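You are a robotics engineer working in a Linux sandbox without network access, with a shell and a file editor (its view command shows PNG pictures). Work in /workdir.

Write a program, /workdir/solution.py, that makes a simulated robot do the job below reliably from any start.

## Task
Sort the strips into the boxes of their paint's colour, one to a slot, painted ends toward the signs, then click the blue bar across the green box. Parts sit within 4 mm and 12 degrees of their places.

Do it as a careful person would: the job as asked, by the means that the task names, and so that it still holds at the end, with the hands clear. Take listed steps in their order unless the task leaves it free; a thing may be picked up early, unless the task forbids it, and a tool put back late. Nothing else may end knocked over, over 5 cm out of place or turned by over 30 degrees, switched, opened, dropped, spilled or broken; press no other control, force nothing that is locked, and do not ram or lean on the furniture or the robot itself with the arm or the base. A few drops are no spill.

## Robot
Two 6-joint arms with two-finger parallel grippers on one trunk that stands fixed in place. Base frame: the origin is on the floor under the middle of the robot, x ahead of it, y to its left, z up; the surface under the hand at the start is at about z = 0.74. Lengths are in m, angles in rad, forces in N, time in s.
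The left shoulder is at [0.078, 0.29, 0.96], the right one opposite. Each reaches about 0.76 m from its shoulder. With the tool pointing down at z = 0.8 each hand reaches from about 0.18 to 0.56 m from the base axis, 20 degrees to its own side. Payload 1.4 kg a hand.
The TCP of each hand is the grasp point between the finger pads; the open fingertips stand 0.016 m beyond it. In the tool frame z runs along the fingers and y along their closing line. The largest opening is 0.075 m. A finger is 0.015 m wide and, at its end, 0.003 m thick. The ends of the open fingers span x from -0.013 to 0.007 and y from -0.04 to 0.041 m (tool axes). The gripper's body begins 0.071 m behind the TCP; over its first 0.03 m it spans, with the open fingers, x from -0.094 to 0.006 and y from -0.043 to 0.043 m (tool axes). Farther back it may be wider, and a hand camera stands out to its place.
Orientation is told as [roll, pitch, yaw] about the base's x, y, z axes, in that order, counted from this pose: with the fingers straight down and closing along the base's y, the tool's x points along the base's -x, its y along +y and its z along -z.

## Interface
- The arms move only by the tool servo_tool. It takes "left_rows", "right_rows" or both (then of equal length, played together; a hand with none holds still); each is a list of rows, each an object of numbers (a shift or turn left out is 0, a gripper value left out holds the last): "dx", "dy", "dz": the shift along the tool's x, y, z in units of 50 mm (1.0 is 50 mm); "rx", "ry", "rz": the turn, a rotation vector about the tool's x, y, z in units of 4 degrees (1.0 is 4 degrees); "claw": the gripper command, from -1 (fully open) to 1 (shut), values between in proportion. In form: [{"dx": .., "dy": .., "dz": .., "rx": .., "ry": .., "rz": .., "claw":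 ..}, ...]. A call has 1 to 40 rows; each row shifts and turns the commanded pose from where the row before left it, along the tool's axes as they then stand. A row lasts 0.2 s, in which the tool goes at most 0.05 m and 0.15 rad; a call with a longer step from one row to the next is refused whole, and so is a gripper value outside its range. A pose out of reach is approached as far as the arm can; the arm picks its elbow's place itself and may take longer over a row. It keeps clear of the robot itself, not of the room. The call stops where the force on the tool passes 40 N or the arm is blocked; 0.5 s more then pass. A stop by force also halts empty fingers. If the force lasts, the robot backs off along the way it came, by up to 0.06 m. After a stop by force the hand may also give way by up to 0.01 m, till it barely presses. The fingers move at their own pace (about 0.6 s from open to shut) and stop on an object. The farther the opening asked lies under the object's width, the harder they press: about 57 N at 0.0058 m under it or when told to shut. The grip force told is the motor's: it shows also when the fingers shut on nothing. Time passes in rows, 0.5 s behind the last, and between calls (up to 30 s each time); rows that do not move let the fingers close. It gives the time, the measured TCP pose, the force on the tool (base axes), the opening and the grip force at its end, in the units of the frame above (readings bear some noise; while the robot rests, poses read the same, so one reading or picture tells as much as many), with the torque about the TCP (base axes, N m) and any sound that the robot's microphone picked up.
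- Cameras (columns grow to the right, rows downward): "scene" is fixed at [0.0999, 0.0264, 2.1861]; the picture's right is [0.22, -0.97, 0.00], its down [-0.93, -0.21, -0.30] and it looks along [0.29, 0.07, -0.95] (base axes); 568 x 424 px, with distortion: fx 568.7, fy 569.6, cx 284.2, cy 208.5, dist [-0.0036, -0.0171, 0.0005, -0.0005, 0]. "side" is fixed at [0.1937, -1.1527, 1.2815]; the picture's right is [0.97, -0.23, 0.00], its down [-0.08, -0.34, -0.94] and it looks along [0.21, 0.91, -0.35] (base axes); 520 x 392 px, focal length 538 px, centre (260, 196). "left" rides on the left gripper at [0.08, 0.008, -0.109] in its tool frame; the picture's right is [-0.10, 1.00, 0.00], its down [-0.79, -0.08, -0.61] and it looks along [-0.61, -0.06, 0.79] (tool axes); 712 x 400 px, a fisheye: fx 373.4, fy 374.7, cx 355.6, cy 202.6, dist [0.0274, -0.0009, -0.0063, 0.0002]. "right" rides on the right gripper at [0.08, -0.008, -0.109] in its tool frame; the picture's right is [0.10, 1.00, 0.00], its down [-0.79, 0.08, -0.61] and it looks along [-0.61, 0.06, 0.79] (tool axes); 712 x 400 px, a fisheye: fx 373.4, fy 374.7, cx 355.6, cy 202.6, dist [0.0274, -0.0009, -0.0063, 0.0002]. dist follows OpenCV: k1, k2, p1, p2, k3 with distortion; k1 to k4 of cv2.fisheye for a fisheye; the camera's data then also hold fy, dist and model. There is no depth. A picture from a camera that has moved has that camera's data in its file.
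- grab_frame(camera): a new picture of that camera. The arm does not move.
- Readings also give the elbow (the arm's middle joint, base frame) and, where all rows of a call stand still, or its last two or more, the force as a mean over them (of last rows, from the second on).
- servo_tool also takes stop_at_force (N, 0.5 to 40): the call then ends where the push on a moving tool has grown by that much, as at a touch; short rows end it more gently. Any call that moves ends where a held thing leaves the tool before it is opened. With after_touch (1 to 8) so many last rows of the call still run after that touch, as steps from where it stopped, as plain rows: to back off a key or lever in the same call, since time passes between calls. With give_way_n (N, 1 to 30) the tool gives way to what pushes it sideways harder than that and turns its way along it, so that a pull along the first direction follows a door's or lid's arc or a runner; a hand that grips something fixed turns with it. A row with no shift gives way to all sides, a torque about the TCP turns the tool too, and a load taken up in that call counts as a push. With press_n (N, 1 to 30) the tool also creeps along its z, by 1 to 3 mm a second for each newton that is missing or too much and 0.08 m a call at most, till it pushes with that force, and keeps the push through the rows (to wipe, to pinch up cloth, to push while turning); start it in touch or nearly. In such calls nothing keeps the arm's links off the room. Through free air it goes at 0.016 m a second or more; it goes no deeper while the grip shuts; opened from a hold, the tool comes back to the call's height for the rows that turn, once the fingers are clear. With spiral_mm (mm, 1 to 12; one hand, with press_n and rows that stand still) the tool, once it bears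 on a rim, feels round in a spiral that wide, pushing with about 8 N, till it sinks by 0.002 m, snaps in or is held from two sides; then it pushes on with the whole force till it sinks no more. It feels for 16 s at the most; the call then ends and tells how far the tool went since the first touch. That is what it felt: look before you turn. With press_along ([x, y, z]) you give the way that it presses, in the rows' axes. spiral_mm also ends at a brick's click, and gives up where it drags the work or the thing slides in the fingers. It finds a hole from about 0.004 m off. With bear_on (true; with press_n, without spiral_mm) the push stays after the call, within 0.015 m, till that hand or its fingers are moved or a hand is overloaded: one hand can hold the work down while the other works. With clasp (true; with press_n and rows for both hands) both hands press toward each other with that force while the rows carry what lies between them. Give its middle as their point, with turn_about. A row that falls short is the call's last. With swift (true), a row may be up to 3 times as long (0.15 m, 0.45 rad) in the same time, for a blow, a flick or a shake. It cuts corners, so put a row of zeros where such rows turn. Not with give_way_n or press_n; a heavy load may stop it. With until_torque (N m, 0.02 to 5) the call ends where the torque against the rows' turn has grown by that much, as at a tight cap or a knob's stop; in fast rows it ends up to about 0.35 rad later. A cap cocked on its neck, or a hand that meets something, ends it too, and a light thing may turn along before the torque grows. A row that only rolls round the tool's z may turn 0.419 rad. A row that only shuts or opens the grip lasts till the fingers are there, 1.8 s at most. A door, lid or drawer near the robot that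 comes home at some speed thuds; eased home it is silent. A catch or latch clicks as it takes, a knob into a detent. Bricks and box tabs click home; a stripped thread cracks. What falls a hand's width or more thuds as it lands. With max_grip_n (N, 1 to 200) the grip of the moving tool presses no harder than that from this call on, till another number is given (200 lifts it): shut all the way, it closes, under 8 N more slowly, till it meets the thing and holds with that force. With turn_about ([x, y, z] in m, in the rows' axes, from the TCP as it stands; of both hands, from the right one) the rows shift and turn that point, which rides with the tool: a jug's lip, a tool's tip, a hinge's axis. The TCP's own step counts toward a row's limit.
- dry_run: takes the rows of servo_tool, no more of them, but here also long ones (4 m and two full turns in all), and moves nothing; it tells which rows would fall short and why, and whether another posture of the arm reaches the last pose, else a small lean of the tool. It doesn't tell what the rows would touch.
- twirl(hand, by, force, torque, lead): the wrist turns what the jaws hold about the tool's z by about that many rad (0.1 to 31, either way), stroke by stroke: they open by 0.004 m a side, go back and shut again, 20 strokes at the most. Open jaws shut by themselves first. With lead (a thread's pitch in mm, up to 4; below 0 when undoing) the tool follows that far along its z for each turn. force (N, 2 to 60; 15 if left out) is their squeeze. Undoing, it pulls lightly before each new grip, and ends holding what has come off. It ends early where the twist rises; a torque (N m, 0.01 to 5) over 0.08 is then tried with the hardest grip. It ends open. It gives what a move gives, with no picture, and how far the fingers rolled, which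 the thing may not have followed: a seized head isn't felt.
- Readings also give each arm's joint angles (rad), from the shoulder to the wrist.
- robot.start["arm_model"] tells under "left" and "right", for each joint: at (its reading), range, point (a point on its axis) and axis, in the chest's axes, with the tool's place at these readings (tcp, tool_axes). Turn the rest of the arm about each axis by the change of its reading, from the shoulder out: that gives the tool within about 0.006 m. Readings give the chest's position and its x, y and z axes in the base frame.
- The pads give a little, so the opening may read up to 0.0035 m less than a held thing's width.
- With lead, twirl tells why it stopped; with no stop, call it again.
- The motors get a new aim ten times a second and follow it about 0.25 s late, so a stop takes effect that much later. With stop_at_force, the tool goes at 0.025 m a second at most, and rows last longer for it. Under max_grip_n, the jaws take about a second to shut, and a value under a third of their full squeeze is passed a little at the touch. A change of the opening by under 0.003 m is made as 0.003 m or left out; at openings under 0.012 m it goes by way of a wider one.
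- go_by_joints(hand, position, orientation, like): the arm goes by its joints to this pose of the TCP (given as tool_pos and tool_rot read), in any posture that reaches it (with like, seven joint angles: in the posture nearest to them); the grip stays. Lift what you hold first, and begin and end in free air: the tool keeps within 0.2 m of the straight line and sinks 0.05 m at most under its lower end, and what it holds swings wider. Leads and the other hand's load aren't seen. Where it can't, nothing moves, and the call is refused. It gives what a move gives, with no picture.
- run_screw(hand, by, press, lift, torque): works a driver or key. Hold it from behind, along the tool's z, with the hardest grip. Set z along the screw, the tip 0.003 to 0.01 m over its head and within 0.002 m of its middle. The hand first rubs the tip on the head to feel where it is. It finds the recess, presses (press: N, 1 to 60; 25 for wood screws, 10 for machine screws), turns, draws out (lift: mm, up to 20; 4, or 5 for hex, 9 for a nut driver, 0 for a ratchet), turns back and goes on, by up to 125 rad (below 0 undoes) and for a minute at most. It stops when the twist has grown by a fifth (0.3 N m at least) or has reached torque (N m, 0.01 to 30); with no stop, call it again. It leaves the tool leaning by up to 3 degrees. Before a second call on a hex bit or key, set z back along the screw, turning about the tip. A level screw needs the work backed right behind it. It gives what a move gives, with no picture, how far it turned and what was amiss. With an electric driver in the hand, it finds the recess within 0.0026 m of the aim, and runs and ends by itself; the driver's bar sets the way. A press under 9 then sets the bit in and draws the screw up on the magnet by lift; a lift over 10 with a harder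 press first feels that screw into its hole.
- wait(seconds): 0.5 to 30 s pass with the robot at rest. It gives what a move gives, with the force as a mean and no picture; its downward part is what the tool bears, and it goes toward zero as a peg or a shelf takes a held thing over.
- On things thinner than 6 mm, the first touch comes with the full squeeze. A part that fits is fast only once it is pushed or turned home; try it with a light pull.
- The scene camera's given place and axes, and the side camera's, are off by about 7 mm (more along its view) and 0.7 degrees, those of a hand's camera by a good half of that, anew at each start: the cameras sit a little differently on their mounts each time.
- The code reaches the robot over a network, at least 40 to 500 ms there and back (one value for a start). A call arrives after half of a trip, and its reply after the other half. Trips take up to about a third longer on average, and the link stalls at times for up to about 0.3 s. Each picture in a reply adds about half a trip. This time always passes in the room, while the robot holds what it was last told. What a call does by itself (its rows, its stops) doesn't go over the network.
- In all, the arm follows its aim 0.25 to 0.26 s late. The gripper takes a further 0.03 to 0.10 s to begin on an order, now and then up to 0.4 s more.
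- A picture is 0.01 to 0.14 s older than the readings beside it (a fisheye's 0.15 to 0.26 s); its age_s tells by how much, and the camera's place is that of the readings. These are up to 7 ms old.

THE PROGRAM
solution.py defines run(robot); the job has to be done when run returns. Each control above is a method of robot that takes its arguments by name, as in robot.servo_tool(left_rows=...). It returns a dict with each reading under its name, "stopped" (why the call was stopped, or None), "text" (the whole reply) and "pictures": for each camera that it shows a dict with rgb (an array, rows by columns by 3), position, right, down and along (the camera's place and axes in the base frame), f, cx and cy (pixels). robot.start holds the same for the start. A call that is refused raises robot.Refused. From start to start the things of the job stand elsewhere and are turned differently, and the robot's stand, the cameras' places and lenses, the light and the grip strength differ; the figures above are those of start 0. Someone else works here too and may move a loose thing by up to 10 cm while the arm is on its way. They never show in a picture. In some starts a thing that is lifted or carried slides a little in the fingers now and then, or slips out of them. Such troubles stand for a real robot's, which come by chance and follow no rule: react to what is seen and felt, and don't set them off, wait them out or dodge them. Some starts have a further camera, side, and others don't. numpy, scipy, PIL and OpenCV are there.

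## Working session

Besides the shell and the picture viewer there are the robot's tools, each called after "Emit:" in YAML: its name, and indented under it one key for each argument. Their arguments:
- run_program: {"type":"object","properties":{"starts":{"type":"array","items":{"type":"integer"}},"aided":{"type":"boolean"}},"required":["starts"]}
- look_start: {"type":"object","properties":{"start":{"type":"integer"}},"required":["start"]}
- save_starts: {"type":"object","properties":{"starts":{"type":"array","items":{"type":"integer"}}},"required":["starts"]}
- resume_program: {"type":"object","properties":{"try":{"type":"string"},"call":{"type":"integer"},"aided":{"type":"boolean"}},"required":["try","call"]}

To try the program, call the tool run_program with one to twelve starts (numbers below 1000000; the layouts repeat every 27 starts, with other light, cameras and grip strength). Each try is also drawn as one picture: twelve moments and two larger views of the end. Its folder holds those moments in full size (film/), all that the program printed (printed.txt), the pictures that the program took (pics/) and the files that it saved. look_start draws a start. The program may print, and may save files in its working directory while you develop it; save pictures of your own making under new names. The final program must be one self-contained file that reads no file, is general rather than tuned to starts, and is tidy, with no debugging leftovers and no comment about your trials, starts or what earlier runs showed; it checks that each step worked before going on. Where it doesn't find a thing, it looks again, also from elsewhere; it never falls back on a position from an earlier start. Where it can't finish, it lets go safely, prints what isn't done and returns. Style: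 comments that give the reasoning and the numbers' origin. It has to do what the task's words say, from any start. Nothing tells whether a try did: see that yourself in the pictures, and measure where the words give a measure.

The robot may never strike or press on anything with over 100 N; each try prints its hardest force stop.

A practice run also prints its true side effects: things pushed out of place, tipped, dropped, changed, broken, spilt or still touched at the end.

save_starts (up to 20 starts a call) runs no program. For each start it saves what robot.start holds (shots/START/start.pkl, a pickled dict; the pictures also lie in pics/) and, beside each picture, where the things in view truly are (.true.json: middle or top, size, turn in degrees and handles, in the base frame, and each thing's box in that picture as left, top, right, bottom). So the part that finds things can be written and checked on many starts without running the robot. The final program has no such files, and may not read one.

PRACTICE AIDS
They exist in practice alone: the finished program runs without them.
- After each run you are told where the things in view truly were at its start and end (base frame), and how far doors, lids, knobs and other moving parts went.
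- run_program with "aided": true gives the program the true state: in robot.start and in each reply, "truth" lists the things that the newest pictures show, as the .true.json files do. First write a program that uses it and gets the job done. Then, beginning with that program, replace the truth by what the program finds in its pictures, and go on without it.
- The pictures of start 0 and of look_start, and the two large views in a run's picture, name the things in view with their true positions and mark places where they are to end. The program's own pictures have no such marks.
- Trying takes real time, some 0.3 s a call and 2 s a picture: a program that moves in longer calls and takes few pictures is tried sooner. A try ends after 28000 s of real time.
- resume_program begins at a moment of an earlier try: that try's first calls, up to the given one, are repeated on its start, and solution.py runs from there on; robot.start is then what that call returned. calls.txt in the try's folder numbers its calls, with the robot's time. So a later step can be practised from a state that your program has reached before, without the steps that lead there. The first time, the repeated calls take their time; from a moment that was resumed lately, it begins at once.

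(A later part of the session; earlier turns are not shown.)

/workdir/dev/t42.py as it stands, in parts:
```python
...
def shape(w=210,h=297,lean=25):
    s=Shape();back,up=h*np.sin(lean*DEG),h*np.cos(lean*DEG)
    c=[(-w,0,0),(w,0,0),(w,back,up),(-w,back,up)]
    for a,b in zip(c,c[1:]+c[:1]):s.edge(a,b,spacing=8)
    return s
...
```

Emit:
run_program:
  starts: [591,592,593,594,595,596,597,598,599,600,601,602]

```text
start 591: the program ran to its end; ended at 832 s after 629 calls; force stops 0; side effects: none; picture: runs/058_start591/film.png
truly, at the start (base frame, m): yellow-tipped strip middle [0.476, 0.41, 0.766], turned -101.0 degrees; green-tipped strip middle [0.472, 0.388, 0.766], turned -101.0 degrees; green-tipped strip middle [0.468, 0.367, 0.766], turned 79.0 degrees; yellow-tipped strip middle [0.464, 0.345, 0.766], turned -101.0 degrees; green-tipped strip middle [0.459, 0.324, 0.766], turned -101.0 degrees; yellow-tipped strip middle [0.455, 0.302, 0.766], turned 79.0 degrees; yellow-tipped strip middle [0.451, 0.28, 0.766], turned -101.0 degrees; green-tipped strip middle [0.447, 0.259, 0.766], turned -101.0 degrees; green-tipped strip middle [0.562, -0.289, 0.766], turned -77.0 degrees; red-tipped strip middle [0.567, -0.31, 0.766], turned 103.0 degrees; green-tipped strip middle [0.572, -0.331, 0.766], turned -77.0 degrees; green-tipped strip middle [0.578, -0.353, 0.766], turned -77.0 degrees; red-tipped strip middle [0.583, -0.374, 0.766], turned -77.0 degrees; red-tipped strip middle [0.588, -0.396, 0.766], turned -77.0 degrees; green-tipped strip middle [0.593, -0.417, 0.766], turned 103.0 degrees; red-tipped strip middle [0.598, -0.438, 0.766], turned -77.0 degrees
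truly, at the end (base frame, m): yellow-tipped strip middle [0.511, 0.185, 0.766], turned -90.0 degrees; green-tipped strip middle [0.511, 0.067, 0.766], turned -90.0 degrees; green-tipped strip middle [0.511, 0.001, 0.766], turned -90.0 degrees; yellow-tipped strip middle [0.51, 0.164, 0.766], turned -90.0 degrees; green-tipped strip middle [0.509, 0.045, 0.766], turned -90.0 degrees; yellow-tipped strip middle [0.511, 0.12, 0.766], turned -90.0 degrees; yellow-tipped strip middle [0.51, 0.142, 0.766], turned -90.0 degrees; green-tipped strip middle [0.509, 0.023, 0.766], turned -90.0 degrees; green-tipped strip middle [0.509, -0.087, 0.766], turned -90.0 degrees; red-tipped strip middle [0.51, -0.14, 0.766], turned -90.0 degrees; green-tipped strip middle [0.509, -0.065, 0.766], turned -90.0 degrees; green-tipped strip middle [0.509, -0.043, 0.766], turned -90.0 degrees; red-tipped strip middle [0.511, -0.206, 0.766], turned -90.0 degrees; red-tipped strip middle [0.51, -0.184, 0.766], turned -90.0 degrees; green-tipped strip middle [0.511, -0.021, 0.766], turned -90.0 degrees; red-tipped strip middle [0.511, -0.162, 0.766], turned -90.0 degrees
Done: 16 strips are in their slots and the bar has clicked in.

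start 592: the program ran to its end; ended at 843 s after 623 calls; force stops 0; side effects: none; picture: runs/058_start592/film.png
truly, at the start (base frame, m): yellow-tipped strip middle [0.551, 0.519, 0.766], turned -102.0 degrees; green-tipped strip middle [0.546, 0.497, 0.766], turned -102.0 degrees; green-tipped strip middle [0.541, 0.476, 0.766], turned 78.0 degrees; yellow-tipped strip middle [0.537, 0.454, 0.766], turned -102.0 degrees; green-tipped strip middle [0.532, 0.433, 0.766], turned -102.0 degrees; yellow-tipped strip middle [0.527, 0.411, 0.766], turned 78.0 degrees; yellow-tipped strip middle [0.522, 0.39, 0.766], turned -102.0 degrees; green-tipped strip middle [0.518, 0.368, 0.766], turned -102.0 degrees; green-tipped strip middle [0.537, -0.221, 0.766], turned -86.0 degrees; red-tipped strip middle [0.539, -0.243, 0.766], turned 94.0 degrees; green-tipped strip middle [0.54, -0.265, 0.766], turned -86.0 degrees; green-tipped strip middle [0.542, -0.287, 0.766], turned -86.0 degrees; red-tipped strip middle [0.543, -0.309, 0.766], turned -86.0 degrees; red-tipped strip middle [0.545, -0.331, 0.766], turned -86.0 degrees; green-tipped strip middle [0.546, -0.353, 0.766], turned 94.0 degrees; red-tipped strip middle [0.548, -0.375, 0.766], turned -86.0 degrees
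truly, at the end (base frame, m): yellow-tipped strip middle [0.56, 0.285, 0.766], turned -90.0 degrees; green-tipped strip middle [0.561, 0.167, 0.766], turned -90.0 degrees; green-tipped strip middle [0.56, 0.101, 0.766], turned -90.0 degrees; yellow-tipped strip middle [0.56, 0.264, 0.766], turned -90.0 degrees; green-tipped strip middle [0.561, 0.145, 0.766], turned -90.0 degrees; yellow-tipped strip middle [0.562, 0.219, 0.766], turned -90.0 degrees; yellow-tipped strip middle [0.561, 0.242, 0.766], turned -90.0 degrees; green-tipped strip middle [0.561, 0.123, 0.766], turned -90.0 degrees; green-tipped strip middle [0.559, 0.013, 0.766], turned -90.0 degrees; red-tipped strip middle [0.561, -0.04, 0.766], turned -90.0 degrees; green-tipped strip middle [0.56, 0.035, 0.766], turned -90.0 degrees; green-tipped strip middle [0.56, 0.057, 0.766], turned -90.0 degrees; red-tipped strip middle [0.559, -0.106, 0.766], turned -90.0 degrees; red-tipped strip middle [0.56, -0.084, 0.766], turned -90.0 degrees; green-tipped strip middle [0.559, 0.079, 0.766], turned -90.0 degrees; red-tipped strip middle [0.561, -0.062, 0.766], turned -90.0 degrees
Done: 16 strips are in their slots and the bar has clicked in.

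start 593: the program ran to its end; ended at 928 s after 626 calls; force stops 0; side effects: none; picture: runs/058_start593/film.png
truly, at the start (base frame, m): yellow-tipped strip middle [0.454, 0.52, 0.766], turned -84.0 degrees; green-tipped strip middle [0.456, 0.498, 0.766], turned -84.0 degrees; green-tipped strip middle [0.458, 0.476, 0.766], turned 96.0 degrees; yellow-tipped strip middle [0.46, 0.454, 0.766], turned -84.0 degrees; green-tipped strip middle [0.463, 0.433, 0.766], turned -84.0 degrees; yellow-tipped strip middle [0.465, 0.411, 0.766], turned 96.0 degrees; yellow-tipped strip middle [0.467, 0.389, 0.766], turned -84.0 degrees; green-tipped strip middle [0.469, 0.367, 0.766], turned -84.0 degrees; green-tipped strip middle [0.477, -0.19, 0.766], turned -92.0 degrees; red-tipped strip middle [0.476, -0.212, 0.766], turned 88.0 degrees; green-tipped strip middle [0.475, -0.234, 0.766], turned -92.0 degrees; green-tipped strip middle [0.474, -0.256, 0.766], turned -92.0 degrees; red-tipped strip middle [0.474, -0.278, 0.766], turned -92.0 degrees; red-tipped strip middle [0.473, -0.3, 0.766], turned -92.0 degrees; green-tipped strip middle [0.472, -0.322, 0.766], turned 88.0 degrees; red-tipped strip middle [0.471, -0.344, 0.766], turned -92.0 degrees
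truly, at the end (base frame, m): yellow-tipped strip middle [0.512, 0.286, 0.766], turned -90.0 degrees; green-tipped strip middle [0.511, 0.167, 0.766], turned -90.0 degrees; green-tipped strip middle [0.511, 0.101, 0.766], turned -90.0 degrees; yellow-tipped strip middle [0.51, 0.264, 0.766], turned -90.0 degrees; green-tipped strip middle [0.51, 0.145, 0.766], turned -90.0 degrees; yellow-tipped strip middle [0.509, 0.22, 0.766], turned -90.0 degrees; yellow-tipped strip middle [0.512, 0.242, 0.766], turned -90.0 degrees; green-tipped strip middle [0.51, 0.123, 0.766], turned -90.0 degrees; green-tipped strip middle [0.509, 0.013, 0.766], turned -90.0 degrees; red-tipped strip middle [0.509, -0.04, 0.766], turned -90.0 degrees; green-tipped strip middle [0.51, 0.035, 0.766], turned -90.0 degrees; green-tipped strip middle [0.509, 0.057, 0.766], turned -90.0 degrees; red-tipped strip middle [0.509, -0.107, 0.766], turned -90.0 degrees; red-tipped strip middle [0.509, -0.084, 0.766], turned -90.0 degrees; green-tipped strip middle [0.51, 0.079, 0.766], turned -90.0 degrees; red-tipped strip middle [0.51, -0.062, 0.766], turned -90.0 degrees
Done: 16 strips are in their slots and the bar has clicked in.

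start 594: the program ran to its end; ended at 1153 s after 709 calls; force stops 0; side effects: none; picture: runs/058_start594/film.png
truly, at the start (base frame, m): yellow-tipped strip middle [0.5, 0.486, 0.766], turned -108.0 degrees; green-tipped strip middle [0.493, 0.465, 0.766], turned -108.0 degrees; green-tipped strip middle [0.487, 0.444, 0.766], turned 72.0 degrees; yellow-tipped strip middle [0.48, 0.423, 0.766], turned -108.0 degrees; green-tipped strip middle [0.473, 0.402, 0.766], turned -108.0 degrees; yellow-tipped strip middle [0.466, 0.381, 0.766], turned 72.0 degrees; yellow-tipped strip middle [0.46, 0.36, 0.766], turned -108.0 degrees; green-tipped strip middle [0.453, 0.339, 0.766], turned -108.0 degrees; green-tipped strip middle [0.389, -0.206, 0.766], turned -96.0 degrees; red-tipped strip middle [0.386, -0.228, 0.766], turned 84.0 degrees; green-tipped strip middle [0.384, -0.25, 0.766], turned -96.0 degrees; green-tipped strip middle [0.382, -0.271, 0.766], turned -96.0 degrees; red-tipped strip middle [0.38, -0.293, 0.766], turned -96.0 degrees; red-tipped strip middle [0.378, -0.315, 0.766], turned -96.0 degrees; green-tipped strip middle [0.376, -0.337, 0.766], turned 84.0 degrees; red-tipped strip middle [0.373, -0.359, 0.766], turned -96.0 degrees
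truly, at the end (base frame, m): yellow-tipped strip middle [0.511, 0.236, 0.766], turned -90.0 degrees; green-tipped strip middle [0.51, 0.117, 0.766], turned -90.0 degrees; green-tipped strip middle [0.51, 0.051, 0.766], turned -90.0 degrees; yellow-tipped strip middle [0.512, 0.214, 0.766], turned -90.0 degrees; green-tipped strip middle [0.511, 0.095, 0.766], turned -90.0 degrees; yellow-tipped strip middle [0.512, 0.17, 0.766], turned -90.0 degrees; yellow-tipped strip middle [0.511, 0.192, 0.766], turned -90.0 degrees; green-tipped strip middle [0.511, 0.073, 0.766], turned -90.0 degrees; green-tipped strip middle [0.511, -0.037, 0.766], turned -90.0 degrees; red-tipped strip middle [0.51, -0.09, 0.766], turned -90.0 degrees; green-tipped strip middle [0.511, -0.015, 0.766], turned -90.0 degrees; green-tipped strip middle [0.509, 0.006, 0.766], turned -90.0 degrees; red-tipped strip middle [0.51, -0.156, 0.766], turned -90.0 degrees; red-tipped strip middle [0.509, -0.134, 0.766], turned -90.0 degrees; green-tipped strip middle [0.511, 0.029, 0.766], turned -90.0 degrees; red-tipped strip middle [0.511, -0.112, 0.766], turned -90.0 degrees
Done: 16 strips are in their slots and the bar has clicked in.

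start 595: the program ran to its end; ended at 1516 s after 888 calls; force stops 0; side effects: none; picture: runs/058_start595/film.png
truly, at the start (base frame, m): yellow-tipped strip middle [0.458, 0.58, 0.766], turned -66.0 degrees; green-tipped strip middle [0.467, 0.56, 0.766], turned -66.0 degrees; green-tipped strip middle [0.476, 0.539, 0.766], turned 114.0 degrees; yellow-tipped strip middle [0.485, 0.519, 0.766], turned -66.0 degrees; green-tipped strip middle [0.494, 0.499, 0.766], turned -66.0 degrees; yellow-tipped strip middle [0.503, 0.479, 0.766], turned 114.0 degrees; yellow-tipped strip middle [0.512, 0.459, 0.766], turned -66.0 degrees; green-tipped strip middle [0.521, 0.439, 0.766], turned -66.0 degrees; green-tipped strip middle [0.547, -0.145, 0.766], turned -81.0 degrees; red-tipped strip middle [0.55, -0.167, 0.766], turned 99.0 degrees; green-tipped strip middle [0.554, -0.188, 0.766], turned -81.0 degrees; green-tipped strip middle [0.557, -0.21, 0.766], turned -81.0 degrees; red-tipped strip middle [0.561, -0.232, 0.766], turned -81.0 degrees; red-tipped strip middle [0.565, -0.253, 0.766], turned -81.0 degrees; green-tipped strip middle [0.568, -0.275, 0.766], turned 99.0 degrees; red-tipped strip middle [0.572, -0.297, 0.766], turned -81.0 degrees
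truly, at the end (base frame, m): yellow-tipped strip middle [0.56, 0.336, 0.766], turned -90.0 degrees; green-tipped strip middle [0.561, 0.216, 0.766], turned -90.0 degrees; green-tipped strip middle [0.561, 0.151, 0.766], turned -90.0 degrees; yellow-tipped strip middle [0.562, 0.314, 0.766], turned -90.0 degrees; green-tipped strip middle [0.56, 0.194, 0.766], turned -90.0 degrees; yellow-tipped strip middle [0.562, 0.27, 0.766], turned -90.0 degrees; yellow-tipped strip middle [0.562, 0.292, 0.766], turned -90.0 degrees; green-tipped strip middle [0.562, 0.173, 0.766], turned -90.0 degrees; green-tipped strip middle [0.561, 0.063, 0.766], turned -90.0 degrees; red-tipped strip middle [0.561, 0.01, 0.766], turned -90.0 degrees; green-tipped strip middle [0.56, 0.085, 0.766], turned -90.0 degrees; green-tipped strip middle [0.56, 0.107, 0.766], turned -90.0 degrees; red-tipped strip middle [0.56, -0.056, 0.766], turned -90.0 degrees; red-tipped strip middle [0.561, -0.034, 0.766], turned -90.0 degrees; green-tipped strip middle [0.561, 0.129, 0.766], turned -90.0 degrees; red-tipped strip middle [0.56, -0.012, 0.766], turned -90.0 degrees
Done: 16 strips are in their slots and the bar has clicked in.

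start 596: the program ran to its end; ended at 902 s after 613 calls; force stops 0; side effects: none; picture: runs/058_start596/film.png
truly, at the start (base frame, m): yellow-tipped strip middle [0.395, 0.449, 0.766], turned -70.0 degrees; green-tipped strip middle [0.402, 0.428, 0.766], turned -70.0 degrees; green-tipped strip middle [0.409, 0.407, 0.766], turned 110.0 degrees; yellow-tipped strip middle [0.417, 0.387, 0.766], turned -70.0 degrees; green-tipped strip middle [0.424, 0.366, 0.766], turned -70.0 degrees; yellow-tipped strip middle [0.431, 0.345, 0.766], turned 110.0 degrees; yellow-tipped strip middle [0.439, 0.324, 0.766], turned -70.0 degrees; green-tipped strip middle [0.446, 0.304, 0.766], turned -70.0 degrees; green-tipped strip middle [0.488, -0.242, 0.766], turned -82.0 degrees; red-tipped strip middle [0.491, -0.264, 0.766], turned 98.0 degrees; green-tipped strip middle [0.494, -0.285, 0.766], turned -82.0 degrees; green-tipped strip middle [0.497, -0.307, 0.766], turned -82.0 degrees; red-tipped strip middle [0.5, -0.329, 0.766], turned -82.0 degrees; red-tipped strip middle [0.503, -0.351, 0.766], turned -82.0 degrees; green-tipped strip middle [0.506, -0.372, 0.766], turned 98.0 degrees; red-tipped strip middle [0.509, -0.394, 0.766], turned -82.0 degrees
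truly, at the end (base frame, m): yellow-tipped strip middle [0.511, 0.236, 0.766], turned -90.0 degrees; green-tipped strip middle [0.511, 0.117, 0.766], turned -90.0 degrees; green-tipped strip middle [0.511, 0.051, 0.766], turned -90.0 degrees; yellow-tipped strip middle [0.512, 0.213, 0.766], turned -90.0 degrees; green-tipped strip middle [0.51, 0.095, 0.766], turned -90.0 degrees; yellow-tipped strip middle [0.51, 0.17, 0.766], turned -90.0 degrees; yellow-tipped strip middle [0.512, 0.192, 0.766], turned -90.0 degrees; green-tipped strip middle [0.511, 0.073, 0.766], turned -90.0 degrees; green-tipped strip middle [0.51, -0.037, 0.766], turned -90.0 degrees; red-tipped strip middle [0.509, -0.09, 0.766], turned -90.0 degrees; green-tipped strip middle [0.509, -0.015, 0.766], turned -90.0 degrees; green-tipped strip middle [0.509, 0.007, 0.766], turned -90.0 degrees; red-tipped strip middle [0.511, -0.156, 0.766], turned -90.0 degrees; red-tipped strip middle [0.508, -0.134, 0.766], turned -90.0 degrees; green-tipped strip middle [0.511, 0.029, 0.766], turned -90.0 degrees; red-tipped strip middle [0.511, -0.112, 0.766], turned -90.0 degrees
Done: 16 strips are in their slots and the bar has clicked in.

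start 597: the program ran to its end; ended at 1640 s after 890 calls; force stops 0; side effects: none; picture: runs/058_start597/film.png
truly, at the start (base frame, m): yellow-tipped strip middle [0.533, 0.373, 0.766], turned -103.0 degrees; green-tipped strip middle [0.528, 0.351, 0.766], turned -103.0 degrees; green-tipped strip middle [0.523, 0.33, 0.766], turned 77.0 degrees; yellow-tipped strip middle [0.518, 0.308, 0.766], turned -103.0 degrees; green-tipped strip middle [0.513, 0.287, 0.766], turned -103.0 degrees; yellow-tipped strip middle [0.508, 0.265, 0.766], turned 77.0 degrees; yellow-tipped strip middle [0.503, 0.244, 0.766], turned -103.0 degrees; green-tipped strip middle [0.498, 0.223, 0.766], turned -103.0 degrees; green-tipped strip middle [0.491, -0.346, 0.766], turned -101.0 degrees; red-tipped strip middle [0.487, -0.368, 0.766], turned 79.0 degrees; green-tipped strip middle [0.483, -0.389, 0.766], turned -101.0 degrees; green-tipped strip middle [0.479, -0.411, 0.766], turned -101.0 degrees; red-tipped strip middle [0.474, -0.432, 0.766], turned -101.0 degrees; red-tipped strip middle [0.47, -0.454, 0.766], turned -101.0 degrees; green-tipped strip middle [0.466, -0.476, 0.766], turned 79.0 degrees; red-tipped strip middle [0.462, -0.497, 0.766], turned -101.0 degrees
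truly, at the end (base frame, m): yellow-tipped strip middle [0.511, 0.136, 0.766], turned -90.0 degrees; green-tipped strip middle [0.511, 0.017, 0.766], turned -90.0 degrees; green-tipped strip middle [0.511, -0.049, 0.766], turned -90.0 degrees; yellow-tipped strip middle [0.511, 0.114, 0.766], turned -90.0 degrees; green-tipped strip middle [0.51, -0.005, 0.766], turned -90.0 degrees; yellow-tipped strip middle [0.511, 0.07, 0.766], turned -90.0 degrees; yellow-tipped strip middle [0.509, 0.091, 0.766], turned -90.0 degrees; green-tipped strip middle [0.509, -0.027, 0.766], turned -90.0 degrees; green-tipped strip middle [0.509, -0.137, 0.766], turned -90.0 degrees; red-tipped strip middle [0.511, -0.19, 0.766], turned -90.0 degrees; green-tipped strip middle [0.51, -0.115, 0.766], turned -90.0 degrees; green-tipped strip middle [0.511, -0.093, 0.766], turned -90.0 degrees; red-tipped strip middle [0.51, -0.256, 0.766], turned -90.0 degrees; red-tipped strip middle [0.508, -0.234, 0.766], turned -90.0 degrees; green-tipped strip middle [0.511, -0.071, 0.766], turned -90.0 degrees; red-tipped strip middle [0.51, -0.213, 0.766], turned -90.0 degrees
Not done: clicking the bar in, because the bar does not get into its place (a thing lies out of sight).

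start 598: the program ran to its end; ended at 888 s after 622 calls; force stops 0; side effects: none; picture: runs/058_start598/film.png
truly, at the start (base frame, m): yellow-tipped strip middle [0.501, 0.467, 0.766], turned -85.0 degrees; green-tipped strip middle [0.503, 0.445, 0.766], turned -85.0 degrees; green-tipped strip middle [0.505, 0.423, 0.766], turned 95.0 degrees; yellow-tipped strip middle [0.507, 0.401, 0.766], turned -85.0 degrees; green-tipped strip middle [0.509, 0.379, 0.766], turned -85.0 degrees; yellow-tipped strip middle [0.511, 0.357, 0.766], turned 95.0 degrees; yellow-tipped strip middle [0.513, 0.335, 0.766], turned -85.0 degrees; green-tipped strip middle [0.514, 0.313, 0.766], turned -85.0 degrees; green-tipped strip middle [0.431, -0.243, 0.766], turned -88.0 degrees; red-tipped strip middle [0.432, -0.265, 0.766], turned 92.0 degrees; green-tipped strip middle [0.432, -0.287, 0.766], turned -88.0 degrees; green-tipped strip middle [0.433, -0.309, 0.766], turned -88.0 degrees; red-tipped strip middle [0.434, -0.33, 0.766], turned -88.0 degrees; red-tipped strip middle [0.435, -0.352, 0.766], turned -88.0 degrees; green-tipped strip middle [0.436, -0.374, 0.766], turned 92.0 degrees; red-tipped strip middle [0.437, -0.396, 0.766], turned -88.0 degrees
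truly, at the end (base frame, m): yellow-tipped strip middle [0.511, 0.236, 0.766], turned -90.0 degrees; green-tipped strip middle [0.51, 0.117, 0.766], turned -90.0 degrees; green-tipped strip middle [0.511, 0.051, 0.766], turned -90.0 degrees; yellow-tipped strip middle [0.511, 0.214, 0.766], turned -90.0 degrees; green-tipped strip middle [0.51, 0.095, 0.766], turned -90.0 degrees; yellow-tipped strip middle [0.511, 0.17, 0.766], turned -90.0 degrees; yellow-tipped strip middle [0.511, 0.192, 0.766], turned -90.0 degrees; green-tipped strip middle [0.509, 0.073, 0.766], turned -90.0 degrees; green-tipped strip middle [0.511, -0.037, 0.766], turned -90.0 degrees; red-tipped strip middle [0.509, -0.09, 0.766], turned -90.0 degrees; green-tipped strip middle [0.509, -0.015, 0.766], turned -90.0 degrees; green-tipped strip middle [0.509, 0.007, 0.766], turned -90.0 degrees; red-tipped strip middle [0.509, -0.156, 0.766], turned -90.0 degrees; red-tipped strip middle [0.51, -0.134, 0.766], turned -90.0 degrees; green-tipped strip middle [0.509, 0.029, 0.766], turned -90.0 degrees; red-tipped strip middle [0.51, -0.112, 0.766], turned -90.0 degrees
Done: 16 strips are in their slots and the bar has clicked in.

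start 599: the program ran to its end; ended at 921 s after 628 calls; force stops 0; side effects: none; picture: runs/058_start599/film.png
truly, at the start (base frame, m): yellow-tipped strip middle [0.423, 0.553, 0.766], turned -82.0 degrees; green-tipped strip middle [0.426, 0.531, 0.766], turned -82.0 degrees; green-tipped strip middle [0.429, 0.51, 0.766], turned 98.0 degrees; yellow-tipped strip middle [0.432, 0.488, 0.766], turned -82.0 degrees; green-tipped strip middle [0.435, 0.466, 0.766], turned -82.0 degrees; yellow-tipped strip middle [0.438, 0.444, 0.766], turned 98.0 degrees; yellow-tipped strip middle [0.441, 0.422, 0.766], turned -82.0 degrees; green-tipped strip middle [0.444, 0.401, 0.766], turned -82.0 degrees; green-tipped strip middle [0.479, -0.212, 0.766], turned -72.0 degrees; red-tipped strip middle [0.486, -0.233, 0.766], turned 108.0 degrees; green-tipped strip middle [0.493, -0.254, 0.766], turned -72.0 degrees; green-tipped strip middle [0.5, -0.275, 0.766], turned -72.0 degrees; red-tipped strip middle [0.506, -0.296, 0.766], turned -72.0 degrees; red-tipped strip middle [0.513, -0.317, 0.766], turned -72.0 degrees; green-tipped strip middle [0.52, -0.338, 0.766], turned 108.0 degrees; red-tipped strip middle [0.527, -0.359, 0.766], turned -72.0 degrees
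truly, at the end (base frame, m): yellow-tipped strip middle [0.512, 0.286, 0.766], turned -90.0 degrees; green-tipped strip middle [0.511, 0.167, 0.766], turned -90.0 degrees; green-tipped strip middle [0.51, 0.101, 0.766], turned -90.0 degrees; yellow-tipped strip middle [0.512, 0.264, 0.766], turned -90.0 degrees; green-tipped strip middle [0.51, 0.145, 0.766], turned -90.0 degrees; yellow-tipped strip middle [0.511, 0.22, 0.766], turned -90.0 degrees; yellow-tipped strip middle [0.511, 0.242, 0.766], turned -90.0 degrees; green-tipped strip middle [0.509, 0.123, 0.766], turned -90.0 degrees; green-tipped strip middle [0.509, 0.013, 0.766], turned -90.0 degrees; red-tipped strip middle [0.51, -0.04, 0.766], turned -90.0 degrees; green-tipped strip middle [0.509, 0.035, 0.766], turned -90.0 degrees; green-tipped strip middle [0.509, 0.057, 0.766], turned -90.0 degrees; red-tipped strip middle [0.509, -0.106, 0.766], turned -90.0 degrees; red-tipped strip middle [0.51, -0.084, 0.766], turned -90.0 degrees; green-tipped strip middle [0.51, 0.079, 0.766], turned -90.0 degrees; red-tipped strip middle [0.51, -0.062, 0.766], turned -90.0 degrees
Done: 16 strips are in their slots and the bar has clicked in.

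start 600: the program ran to its end; ended at 1065 s after 625 calls; force stops 0; side effects: none; picture: runs/058_start600/film.png
truly, at the start (base frame, m): yellow-tipped strip middle [0.485, 0.429, 0.766], turned -97.0 degrees; green-tipped strip middle [0.482, 0.407, 0.766], turned -97.0 degrees; green-tipped strip middle [0.48, 0.385, 0.766], turned 83.0 degrees; yellow-tipped strip middle [0.477, 0.363, 0.766], turned -97.0 degrees; green-tipped strip middle [0.474, 0.342, 0.766], turned -97.0 degrees; yellow-tipped strip middle [0.472, 0.32, 0.766], turned 83.0 degrees; yellow-tipped strip middle [0.469, 0.298, 0.766], turned -97.0 degrees; green-tipped strip middle [0.466, 0.276, 0.766], turned -97.0 degrees; green-tipped strip middle [0.523, -0.297, 0.766], turned -104.0 degrees; red-tipped strip middle [0.517, -0.318, 0.766], turned 76.0 degrees; green-tipped strip middle [0.512, -0.34, 0.766], turned -104.0 degrees; green-tipped strip middle [0.507, -0.361, 0.766], turned -104.0 degrees; red-tipped strip middle [0.502, -0.383, 0.766], turned -104.0 degrees; red-tipped strip middle [0.497, -0.404, 0.766], turned -104.0 degrees; green-tipped strip middle [0.492, -0.425, 0.766], turned 76.0 degrees; red-tipped strip middle [0.487, -0.447, 0.766], turned -104.0 degrees
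truly, at the end (base frame, m): yellow-tipped strip middle [0.512, 0.186, 0.766], turned -90.0 degrees; green-tipped strip middle [0.511, 0.067, 0.766], turned -90.0 degrees; green-tipped strip middle [0.511, 0.001, 0.766], turned -90.0 degrees; yellow-tipped strip middle [0.511, 0.164, 0.766], turned -90.0 degrees; green-tipped strip middle [0.511, 0.044, 0.766], turned -90.0 degrees; yellow-tipped strip middle [0.512, 0.12, 0.766], turned -90.0 degrees; yellow-tipped strip middle [0.511, 0.142, 0.766], turned -90.0 degrees; green-tipped strip middle [0.511, 0.023, 0.766], turned -90.0 degrees; green-tipped strip middle [0.51, -0.087, 0.766], turned -90.0 degrees; red-tipped strip middle [0.51, -0.14, 0.766], turned -90.0 degrees; green-tipped strip middle [0.51, -0.065, 0.766], turned -90.0 degrees; green-tipped strip middle [0.511, -0.043, 0.766], turned -90.0 degrees; red-tipped strip middle [0.511, -0.206, 0.766], turned -90.0 degrees; red-tipped strip middle [0.51, -0.184, 0.766], turned -90.0 degrees; green-tipped strip middle [0.51, -0.021, 0.766], turned -90.0 degrees; red-tipped strip middle [0.511, -0.162, 0.766], turned -90.0 degrees
Done: 16 strips are in their slots and the bar has clicked in.

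start 601: the program ran to its end; ended at 1100 s after 683 calls; force stops 0; side effects: none; picture: runs/058_start601/film.png
truly, at the start (base frame, m): yellow-tipped strip middle [0.535, 0.544, 0.766], turned -108.0 degrees; green-tipped strip middle [0.528, 0.523, 0.766], turned -108.0 degrees; green-tipped strip middle [0.521, 0.502, 0.766], turned 72.0 degrees; yellow-tipped strip middle [0.515, 0.481, 0.766], turned -108.0 degrees; green-tipped strip middle [0.508, 0.46, 0.766], turned -108.0 degrees; yellow-tipped strip middle [0.501, 0.44, 0.766], turned 72.0 degrees; yellow-tipped strip middle [0.494, 0.419, 0.766], turned -108.0 degrees; green-tipped strip middle [0.487, 0.398, 0.766], turned -108.0 degrees; green-tipped strip middle [0.493, -0.197, 0.766], turned -119.0 degrees; red-tipped strip middle [0.482, -0.217, 0.766], turned 61.0 degrees; green-tipped strip middle [0.471, -0.236, 0.766], turned -119.0 degrees; green-tipped strip middle [0.461, -0.255, 0.766], turned -119.0 degrees; red-tipped strip middle [0.45, -0.274, 0.766], turned -119.0 degrees; red-tipped strip middle [0.439, -0.293, 0.766], turned -119.0 degrees; green-tipped strip middle [0.428, -0.312, 0.766], turned 61.0 degrees; red-tipped strip middle [0.417, -0.331, 0.766], turned -119.0 degrees
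truly, at the end (base frame, m): yellow-tipped strip middle [0.51, 0.286, 0.766], turned -90.0 degrees; green-tipped strip middle [0.511, 0.167, 0.766], turned -90.0 degrees; green-tipped strip middle [0.51, 0.101, 0.766], turned -90.0 degrees; yellow-tipped strip middle [0.51, 0.264, 0.766], turned -90.0 degrees; green-tipped strip middle [0.511, 0.145, 0.766], turned -90.0 degrees; yellow-tipped strip middle [0.512, 0.22, 0.766], turned -90.0 degrees; yellow-tipped strip middle [0.511, 0.242, 0.766], turned -90.0 degrees; green-tipped strip middle [0.51, 0.123, 0.766], turned -90.0 degrees; green-tipped strip middle [0.509, 0.013, 0.766], turned -90.0 degrees; red-tipped strip middle [0.511, -0.04, 0.766], turned -90.0 degrees; green-tipped strip middle [0.509, 0.035, 0.766], turned -90.0 degrees; green-tipped strip middle [0.51, 0.057, 0.766], turned -90.0 degrees; red-tipped strip middle [0.511, -0.106, 0.766], turned -90.0 degrees; red-tipped strip middle [0.509, -0.085, 0.766], turned -90.0 degrees; green-tipped strip middle [0.511, 0.079, 0.766], turned -90.0 degrees; red-tipped strip middle [0.51, -0.062, 0.766], turned -90.0 degrees
Done: 16 strips are in their slots and the bar has clicked in.

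start 602: the program ran to its end; ended at 1055 s after 701 calls; force stops 0; side effects: none; picture: runs/058_start602/film.png
truly, at the start (base frame, m): yellow-tipped strip middle [0.451, 0.595, 0.766], turned -74.0 degrees; green-tipped strip middle [0.457, 0.574, 0.766], turned -74.0 degrees; green-tipped strip middle [0.463, 0.553, 0.766], turned 106.0 degrees; yellow-tipped strip middle [0.469, 0.532, 0.766], turned -74.0 degrees; green-tipped strip middle [0.475, 0.511, 0.766], turned -74.0 degrees; yellow-tipped strip middle [0.481, 0.49, 0.766], turned 106.0 degrees; yellow-tipped strip middle [0.487, 0.468, 0.766], turned -74.0 degrees; green-tipped strip middle [0.493, 0.447, 0.766], turned -74.0 degrees; green-tipped strip middle [0.558, -0.152, 0.766], turned -90.0 degrees; red-tipped strip middle [0.558, -0.174, 0.766], turned 90.0 degrees; green-tipped strip middle [0.559, -0.196, 0.766], turned -90.0 degrees; green-tipped strip middle [0.559, -0.218, 0.766], turned -90.0 degrees; red-tipped strip middle [0.559, -0.24, 0.766], turned -90.0 degrees; red-tipped strip middle [0.559, -0.262, 0.766], turned -90.0 degrees; green-tipped strip middle [0.559, -0.284, 0.766], turned 90.0 degrees; red-tipped strip middle [0.559, -0.306, 0.766], turned -90.0 degrees
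truly, at the end (base frame, m): yellow-tipped strip middle [0.512, 0.336, 0.766], turned -90.0 degrees; green-tipped strip middle [0.511, 0.216, 0.766], turned -90.0 degrees; green-tipped strip middle [0.509, 0.151, 0.766], turned -90.0 degrees; yellow-tipped strip middle [0.51, 0.314, 0.766], turned -90.0 degrees; green-tipped strip middle [0.509, 0.195, 0.766], turned -90.0 degrees; yellow-tipped strip middle [0.512, 0.27, 0.766], turned -90.0 degrees; yellow-tipped strip middle [0.512, 0.291, 0.766], turned -90.0 degrees; green-tipped strip middle [0.509, 0.173, 0.766], turned -90.0 degrees; green-tipped strip middle [0.509, 0.062, 0.766], turned -90.0 degrees; red-tipped strip middle [0.511, 0.01, 0.766], turned -90.0 degrees; green-tipped strip middle [0.509, 0.085, 0.766], turned -90.0 degrees; green-tipped strip middle [0.509, 0.107, 0.766], turned -90.0 degrees; red-tipped strip middle [0.51, -0.056, 0.766], turned -90.0 degrees; red-tipped strip middle [0.511, -0.034, 0.766], turned -90.0 degrees; green-tipped strip middle [0.511, 0.129, 0.766], turned -90.0 degrees; red-tipped strip middle [0.511, -0.012, 0.766], turned -90.0 degrees
Done: 16 strips are in their slots and the bar has clicked in.
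```

```bash
cd /workdir; ls runs/058_start597 runs/058_start597/film; ls runs/058_start597/pics | wc -l; ls runs/058_start597/pics | grep png | tail -70 | tr '\n' ' '; echo; grep -n grab runs/058_start597/calls.txt | tail -70 | cut -c1-80 | head -70
```

```text
runs/058_start597:
calls.txt
film
film.png
pics
printed.txt
solution.py

runs/058_start597/film:
00_0s.png
01_92s.png
02_291s.png
03_615s.png
04_948s.png
05_1214s.png
06_1526s.png
07_1548s.png
08_1569s.png
09_1590s.png
10_1617s.png
11_1640s.png
484
653_left.png 661_left.png 666_left.png 672_left.png 689_scene.png 692_left.png 694_left.png 697_left.png 704_left.png 706_left.png 709_left.png 717_left.png 721_scene.png 723_right.png 726_right.png 728_right.png 731_right.png 737_right.png 753_scene.png 756_left.png 758_left.png 760_left.png 762_left.png 764_left.png 771_left.png 773_left.png 776_left.png 784_left.png 788_scene.png 790_right.png 793_right.png 795_right.png 801_right.png 815_scene.png 818_left.png 820_left.png 823_left.png 830_left.png 832_left.png 835_left.png 843_left.png 846_scene.png 848_right.png 852_right.png 855_right.png 861_right.png 876_scene.png 879_left.png 883_scene.png 886_scene.png 889_scene.png 892_scene.png 895_scene.png 898_scene.png 901_scene.png 904_scene.png 907_scene.png 910_scene.png 913_scene.png 916_scene.png 919_scene.png 922_scene.png 925_scene.png 928_scene.png 931_scene.png 934_scene.png 937_scene.png 940_scene.png 943_scene.png 946_scene.png 
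598:598 1030.0 s grab_frame
606:606 1041.0 s grab_frame
611:611 1047.8 s grab_frame
617:617 1059.4 s grab_frame
633:633 1089.6 s grab_frame
636:636 1098.8 s grab_frame
638:638 1101.7 s grab_frame
641:641 1106.4 s grab_frame
648:648 1119.2 s grab_frame
650:650 1122.1 s grab_frame
653:653 1127.0 s grab_frame
661:661 1145.0 s grab_frame
664:664 1153.1 s grab_frame
666:666 1159.5 s grab_frame
669:669 1172.8 s grab_frame
671:671 1175.8 s grab_frame
674:674 1180.4 s grab_frame
680:680 1192.3 s grab_frame
695:695 1225.3 s grab_frame
698:698 1236.4 s grab_frame
700:700 1239.4 s grab_frame
702:702 1242.4 s grab_frame
704:704 1245.7 s grab_frame
706:706 1248.7 s grab_frame
713:713 1262.3 s grab_frame
715:715 1265.2 s grab_frame
718:718 1270.2 s grab_frame
726:726 1288.2 s grab_frame
729:729 1296.3 s grab_frame
731:731 1302.6 s grab_frame
734:734 1316.0 s grab_frame
736:736 1319.0 s grab_frame
742:742 1330.5 s grab_frame
756:756 1362.0 s grab_frame
759:759 1373.3 s grab_frame
761:761 1376.5 s grab_frame
764:764 1380.8 s grab_frame
771:771 1394.0 s grab_frame
773:773 1396.8 s grab_frame
776:776 1401.7 s grab_frame
784:784 1419.5 s grab_frame
787:787 1427.5 s grab_frame
789:789 1433.9 s grab_frame
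793:793 1448.6 s grab_frame
796:796 1453.3 s grab_frame
802:802 1464.7 s grab_frame
817:817 1497.9 s grab_frame
820:820 1509.0 s grab_frame
824:824 1520.7 s grab_frame
827:827 1526.1 s grab_frame
830:830 1531.4 s grab_frame
833:833 1536.8 s grab_frame
836:836 1542.3 s grab_frame
839:839 1547.7 s grab_frame
842:842 1553.0 s grab_frame
845:845 1558.3 s grab_frame
848:848 1563.6 s grab_frame
851:851 1568.9 s grab_frame
854:854 1574.3 s grab_frame
857:857 1579.7 s grab_frame
860:860 1585.0 s grab_frame
863:863 1590.5 s grab_frame
866:866 1595.8 s grab_frame
869:869 1601.1 s grab_frame
872:872 1606.4 s grab_frame
875:875 1611.8 s grab_frame
878:878 1617.0 s grab_frame
881:881 1622.3 s grab_frame
884:884 1627.7 s grab_frame
887:887 1633.0 s grab_frame
```

View /workdir/runs/058_start597/film.png

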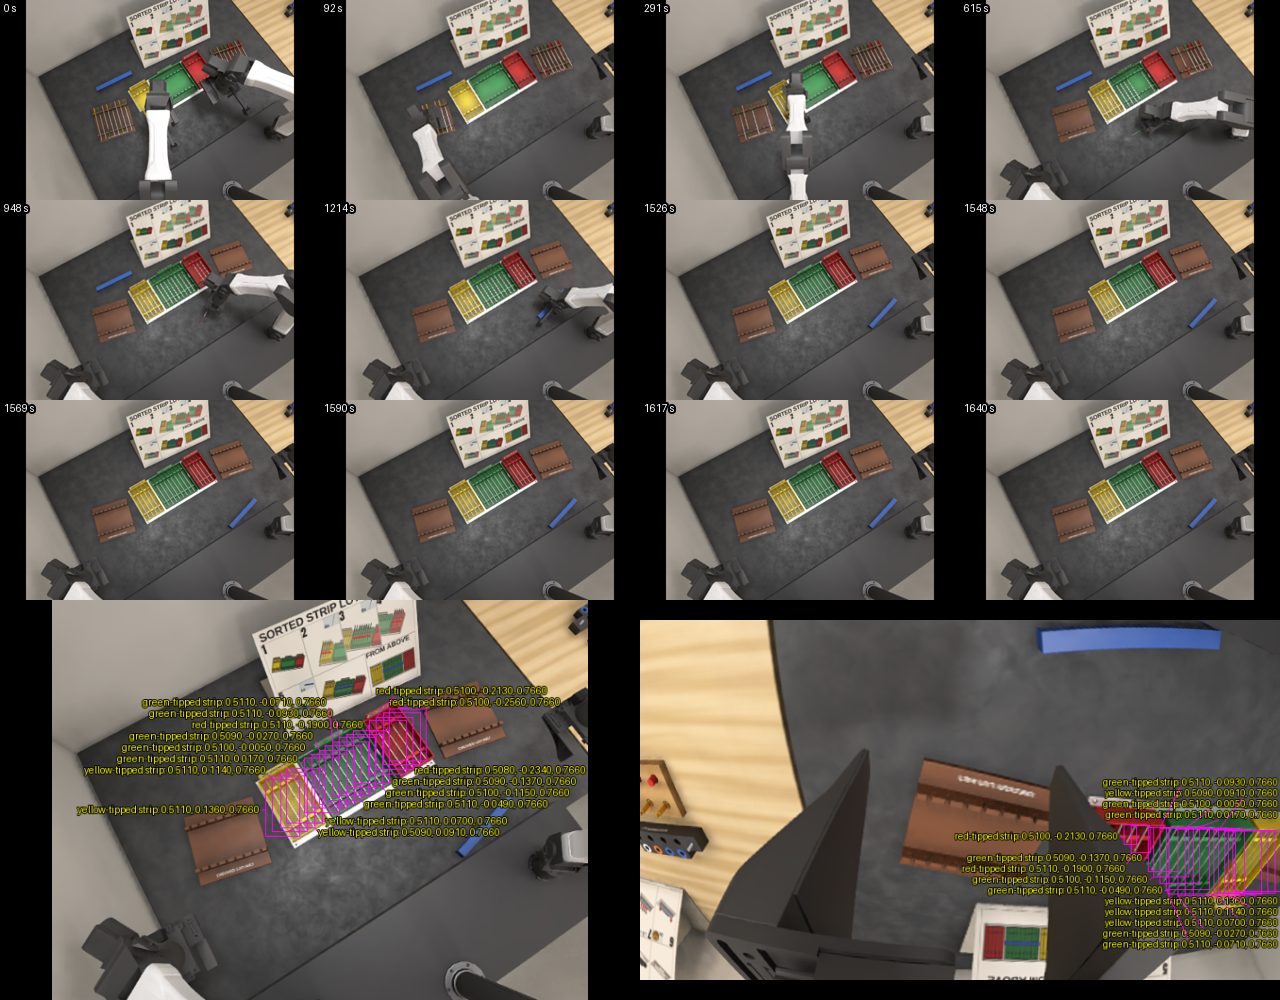

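```bash
cd /workdir; python - <<'EOF'
import cv2,glob,os,numpy as np
fs=sorted(glob.glob('runs/058_start597/pics/*.png'))
fs=[f for f in fs if 595<=int(os.path.basename(f)[:3])<=883]
print(len(fs))
ims=[]
for f in fs:
    im=cv2.imread(f); im=cv2.resize(im,(285,160) if 'scene' not in f else (214,160)); c=np.zeros((160,285,3),np.uint8); c[:,:im.shape[1]]=im
    cv2.putText(c,os.path.basename(f)[:-4],(2,14),0,0.5,(255,0,255),2); ims.append(c)
while len(ims)%7: ims.append(ims[0]*0)
cv2.imwrite('v/a.png',np.vstack([np.hstack(ims[i:i+7]) for i in range(0,len(ims),7)]))
EOF
cat runs/058_start597/pics/879_left.json | head -30; sed -n 815,826p runs/058_start597/calls.txt
```

```text
63
{"position": [0.2421, -0.1148, 0.85], "right": [0.978, 0.206, 0.0326], "down": [0.0332, -0.3083, 0.9507], "along": [0.206, -0.9287, -0.3084], "f": 373.4, "cx": 355.6, "cy": 202.6, "fy": 374.7, "dist": [0.0274, -0.0009, -0.0063, 0.0002], "model": "fisheye", "age_s": 0.237}815 1490.8 s servo_tool
816 1497.5 s servo_tool
817 1497.9 s grab_frame
818 1506.7 s servo_tool
819 1508.6 s servo_tool
820 1509.0 s grab_frame
821 1511.4 s servo_tool
822 1513.1 s servo_tool
823 1520.3 s servo_tool
824 1520.7 s grab_frame
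825 1523.5 s servo_tool
826 1525.7 s servo_tool
```

View /workdir/v/a.png

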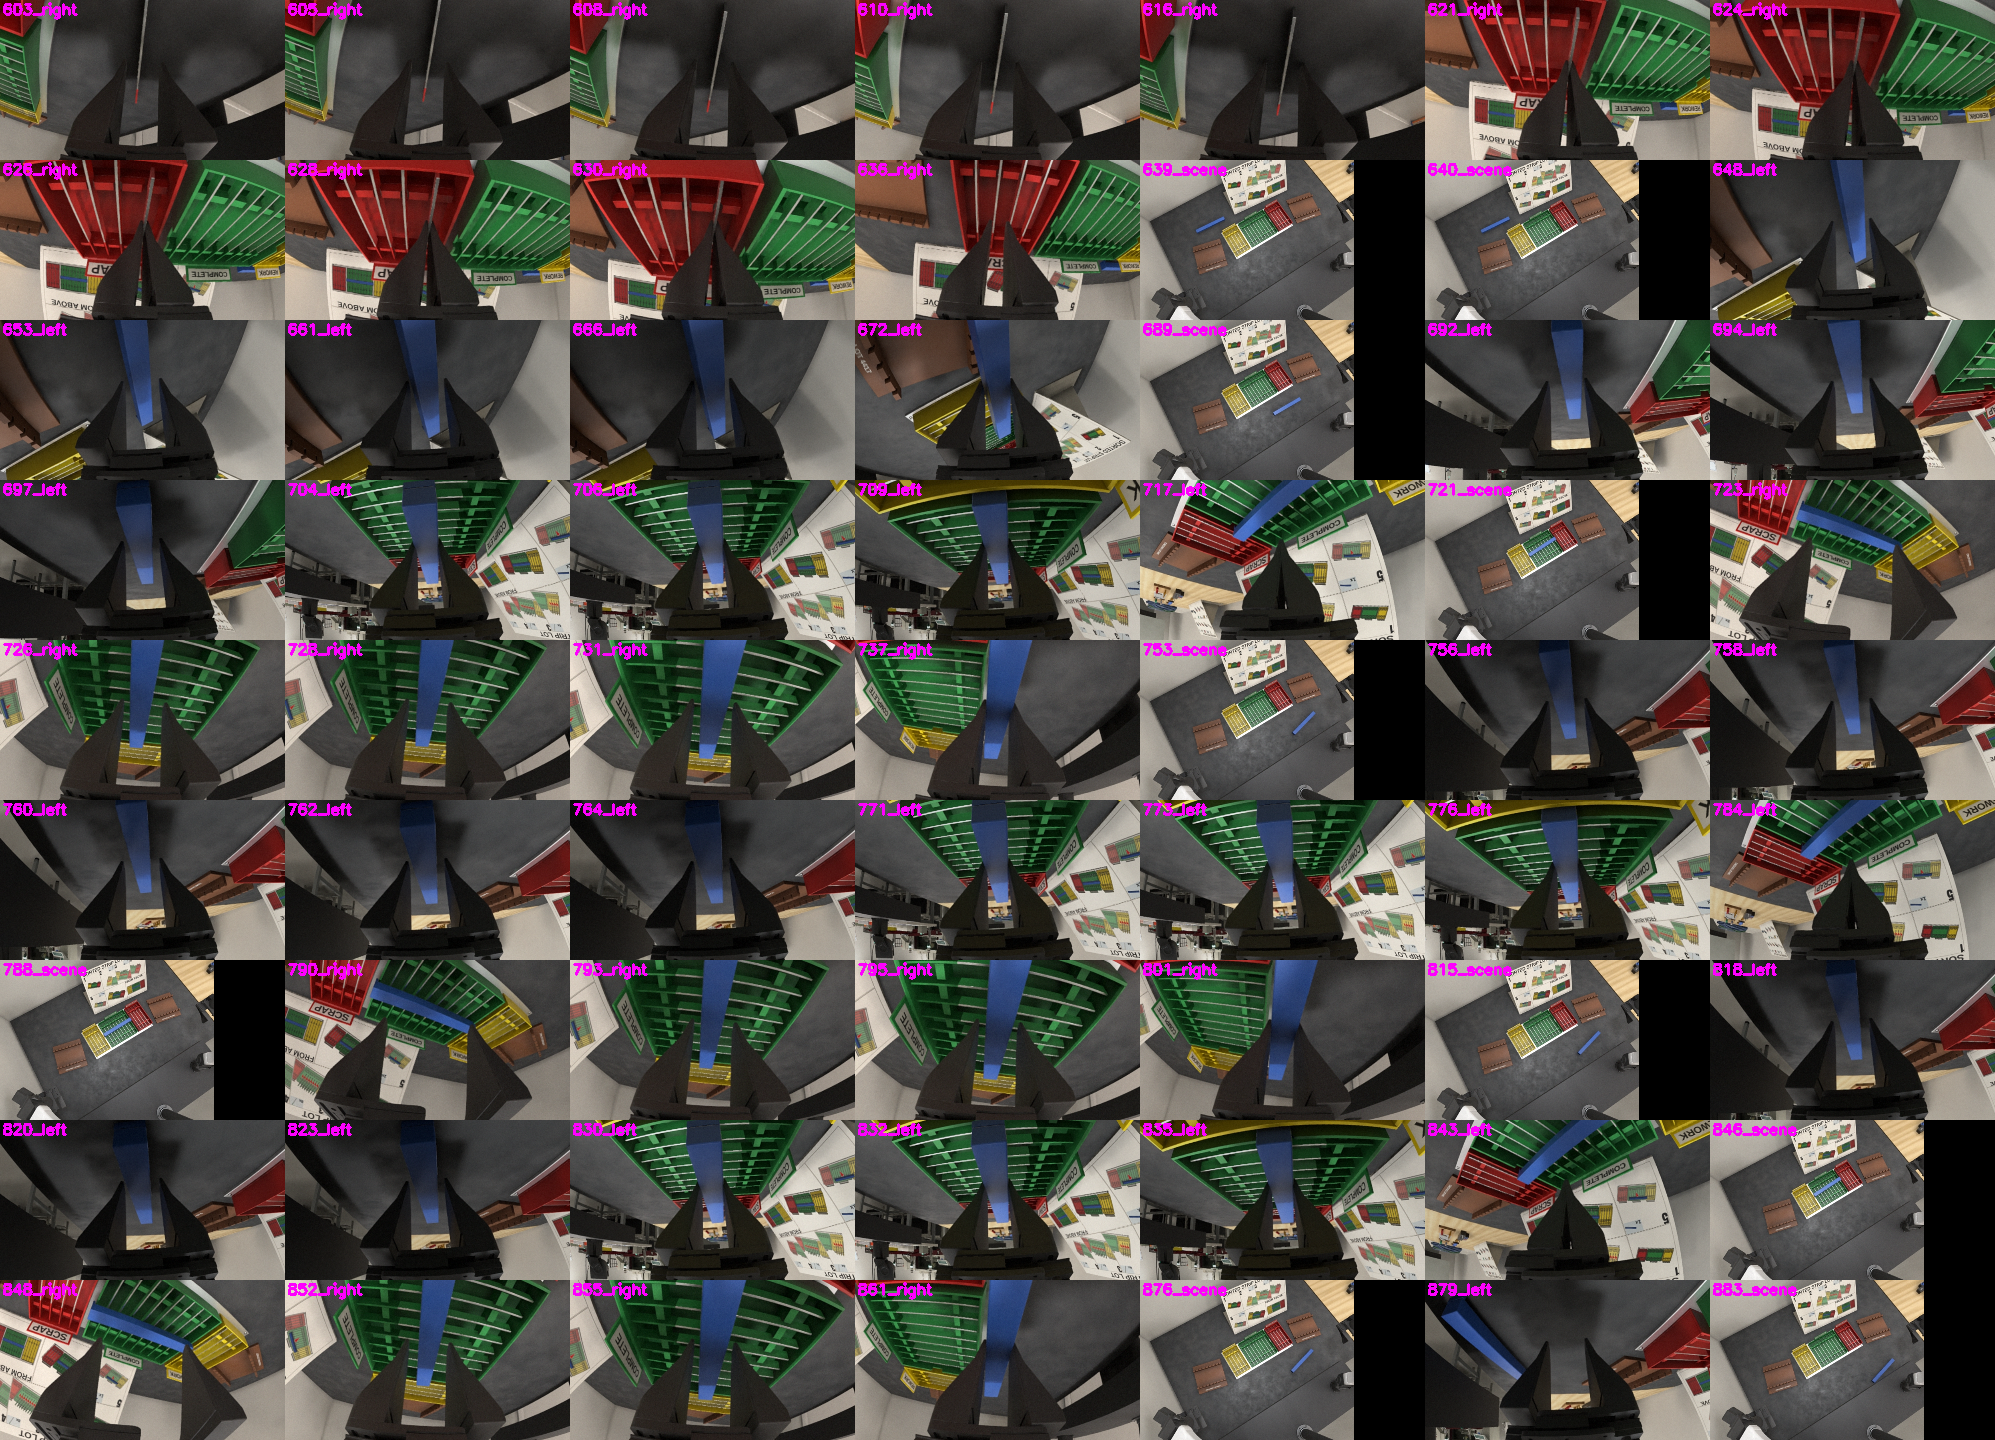

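```bash
cd /workdir; python - <<'EOF'
import cv2,numpy as np
d='runs/058_start597/pics/'
names=['709_left','717_left','723_right','776_left','784_left','790_right','835_left','843_left','848_right']
ims=[]
for n in names:
    im=cv2.imread(d+n+'.png'); cv2.putText(im,n,(2,14),0,0.5,(255,0,255),2); ims.append(im)
cv2.imwrite('v/a.png',np.vstack([np.hstack(ims[i:i+3]) for i in range(0,9,3)]))
EOF
cat dev/replay.py | head -60; cat dev/t_res.py | head -60
```

```text
"""replay.py RUN: feeds a logged try to solution.py's _run"""
import pickle,sys,cv2,numpy as np
sys.path.insert(0,'/workdir')
def load(run):
    L=pickle.load(open(f'/workdir/runs/{run}/log.pkl','rb'))
    for n,k,d in L[1:]:
        for p in (d.get('pictures') or {}).values():p['rgb']=cv2.imdecode(p['rgb'],1)
    return L
class Fake:
    class Refused(Exception):pass
    def __init__(s,L):s.L=L;s.i=0;s.start=L[0][2]
    def __getattr__(s,n):
        def f(**k):
            s.i+=1
            assert s.L[s.i][0]==n,(s.i,n,s.L[s.i][0]);return s.L[s.i][2]
        return f


def resumed(robot):
    start = dict(robot.wait(seconds=0.5))
    for name, side in (("left", 1), ("right", -1)):
        p = start[name + "_tool_pos"]
        if p[2] < 0.9:
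            M = (turn(*start[name + "_tool_rot"]) @ DOWN)[:3, :3]
            d = M.T @ [0, 0, 0.4]
            robot.servo_tool(**{name + "_rows": [dict(dx=d[0], dy=d[1], dz=d[2])] * 4})
        robot.go_by_joints(hand=name, position=[0.25, 0.46 * side, 0.98], orientation=[0, 0, 0], like=[-0.6 , 0.047, 0.0, 1.78, 1.307, 1.585, -0.574])
    start = dict(robot.wait(seconds=0.5))
    start["pictures"] = {n: robot.grab_frame(camera=n)["pictures"][n] for n in ("left", "right")}
    robot.start = start
    _LOG[0] = ("start", {}, start); del _LOG[1:]; _Proxy.npic = 0
    table = Table(robot)
    for arm in table.arms:
        arm.aim = shift(0.25, 0.46 * arm.side, 0.98) @ DOWN
    table.waiting = {arm: {} for arm in table.arms}
    global RACK_SEEN
    RACK_SEEN = 0.8
    table.survey()
    table.placed = [y for slots in BOX_SLOTS.values() for y in slots]
    return table


def run(robot):
    table = resumed(robot)
    Bar(table).install()
    table.use(None)
```

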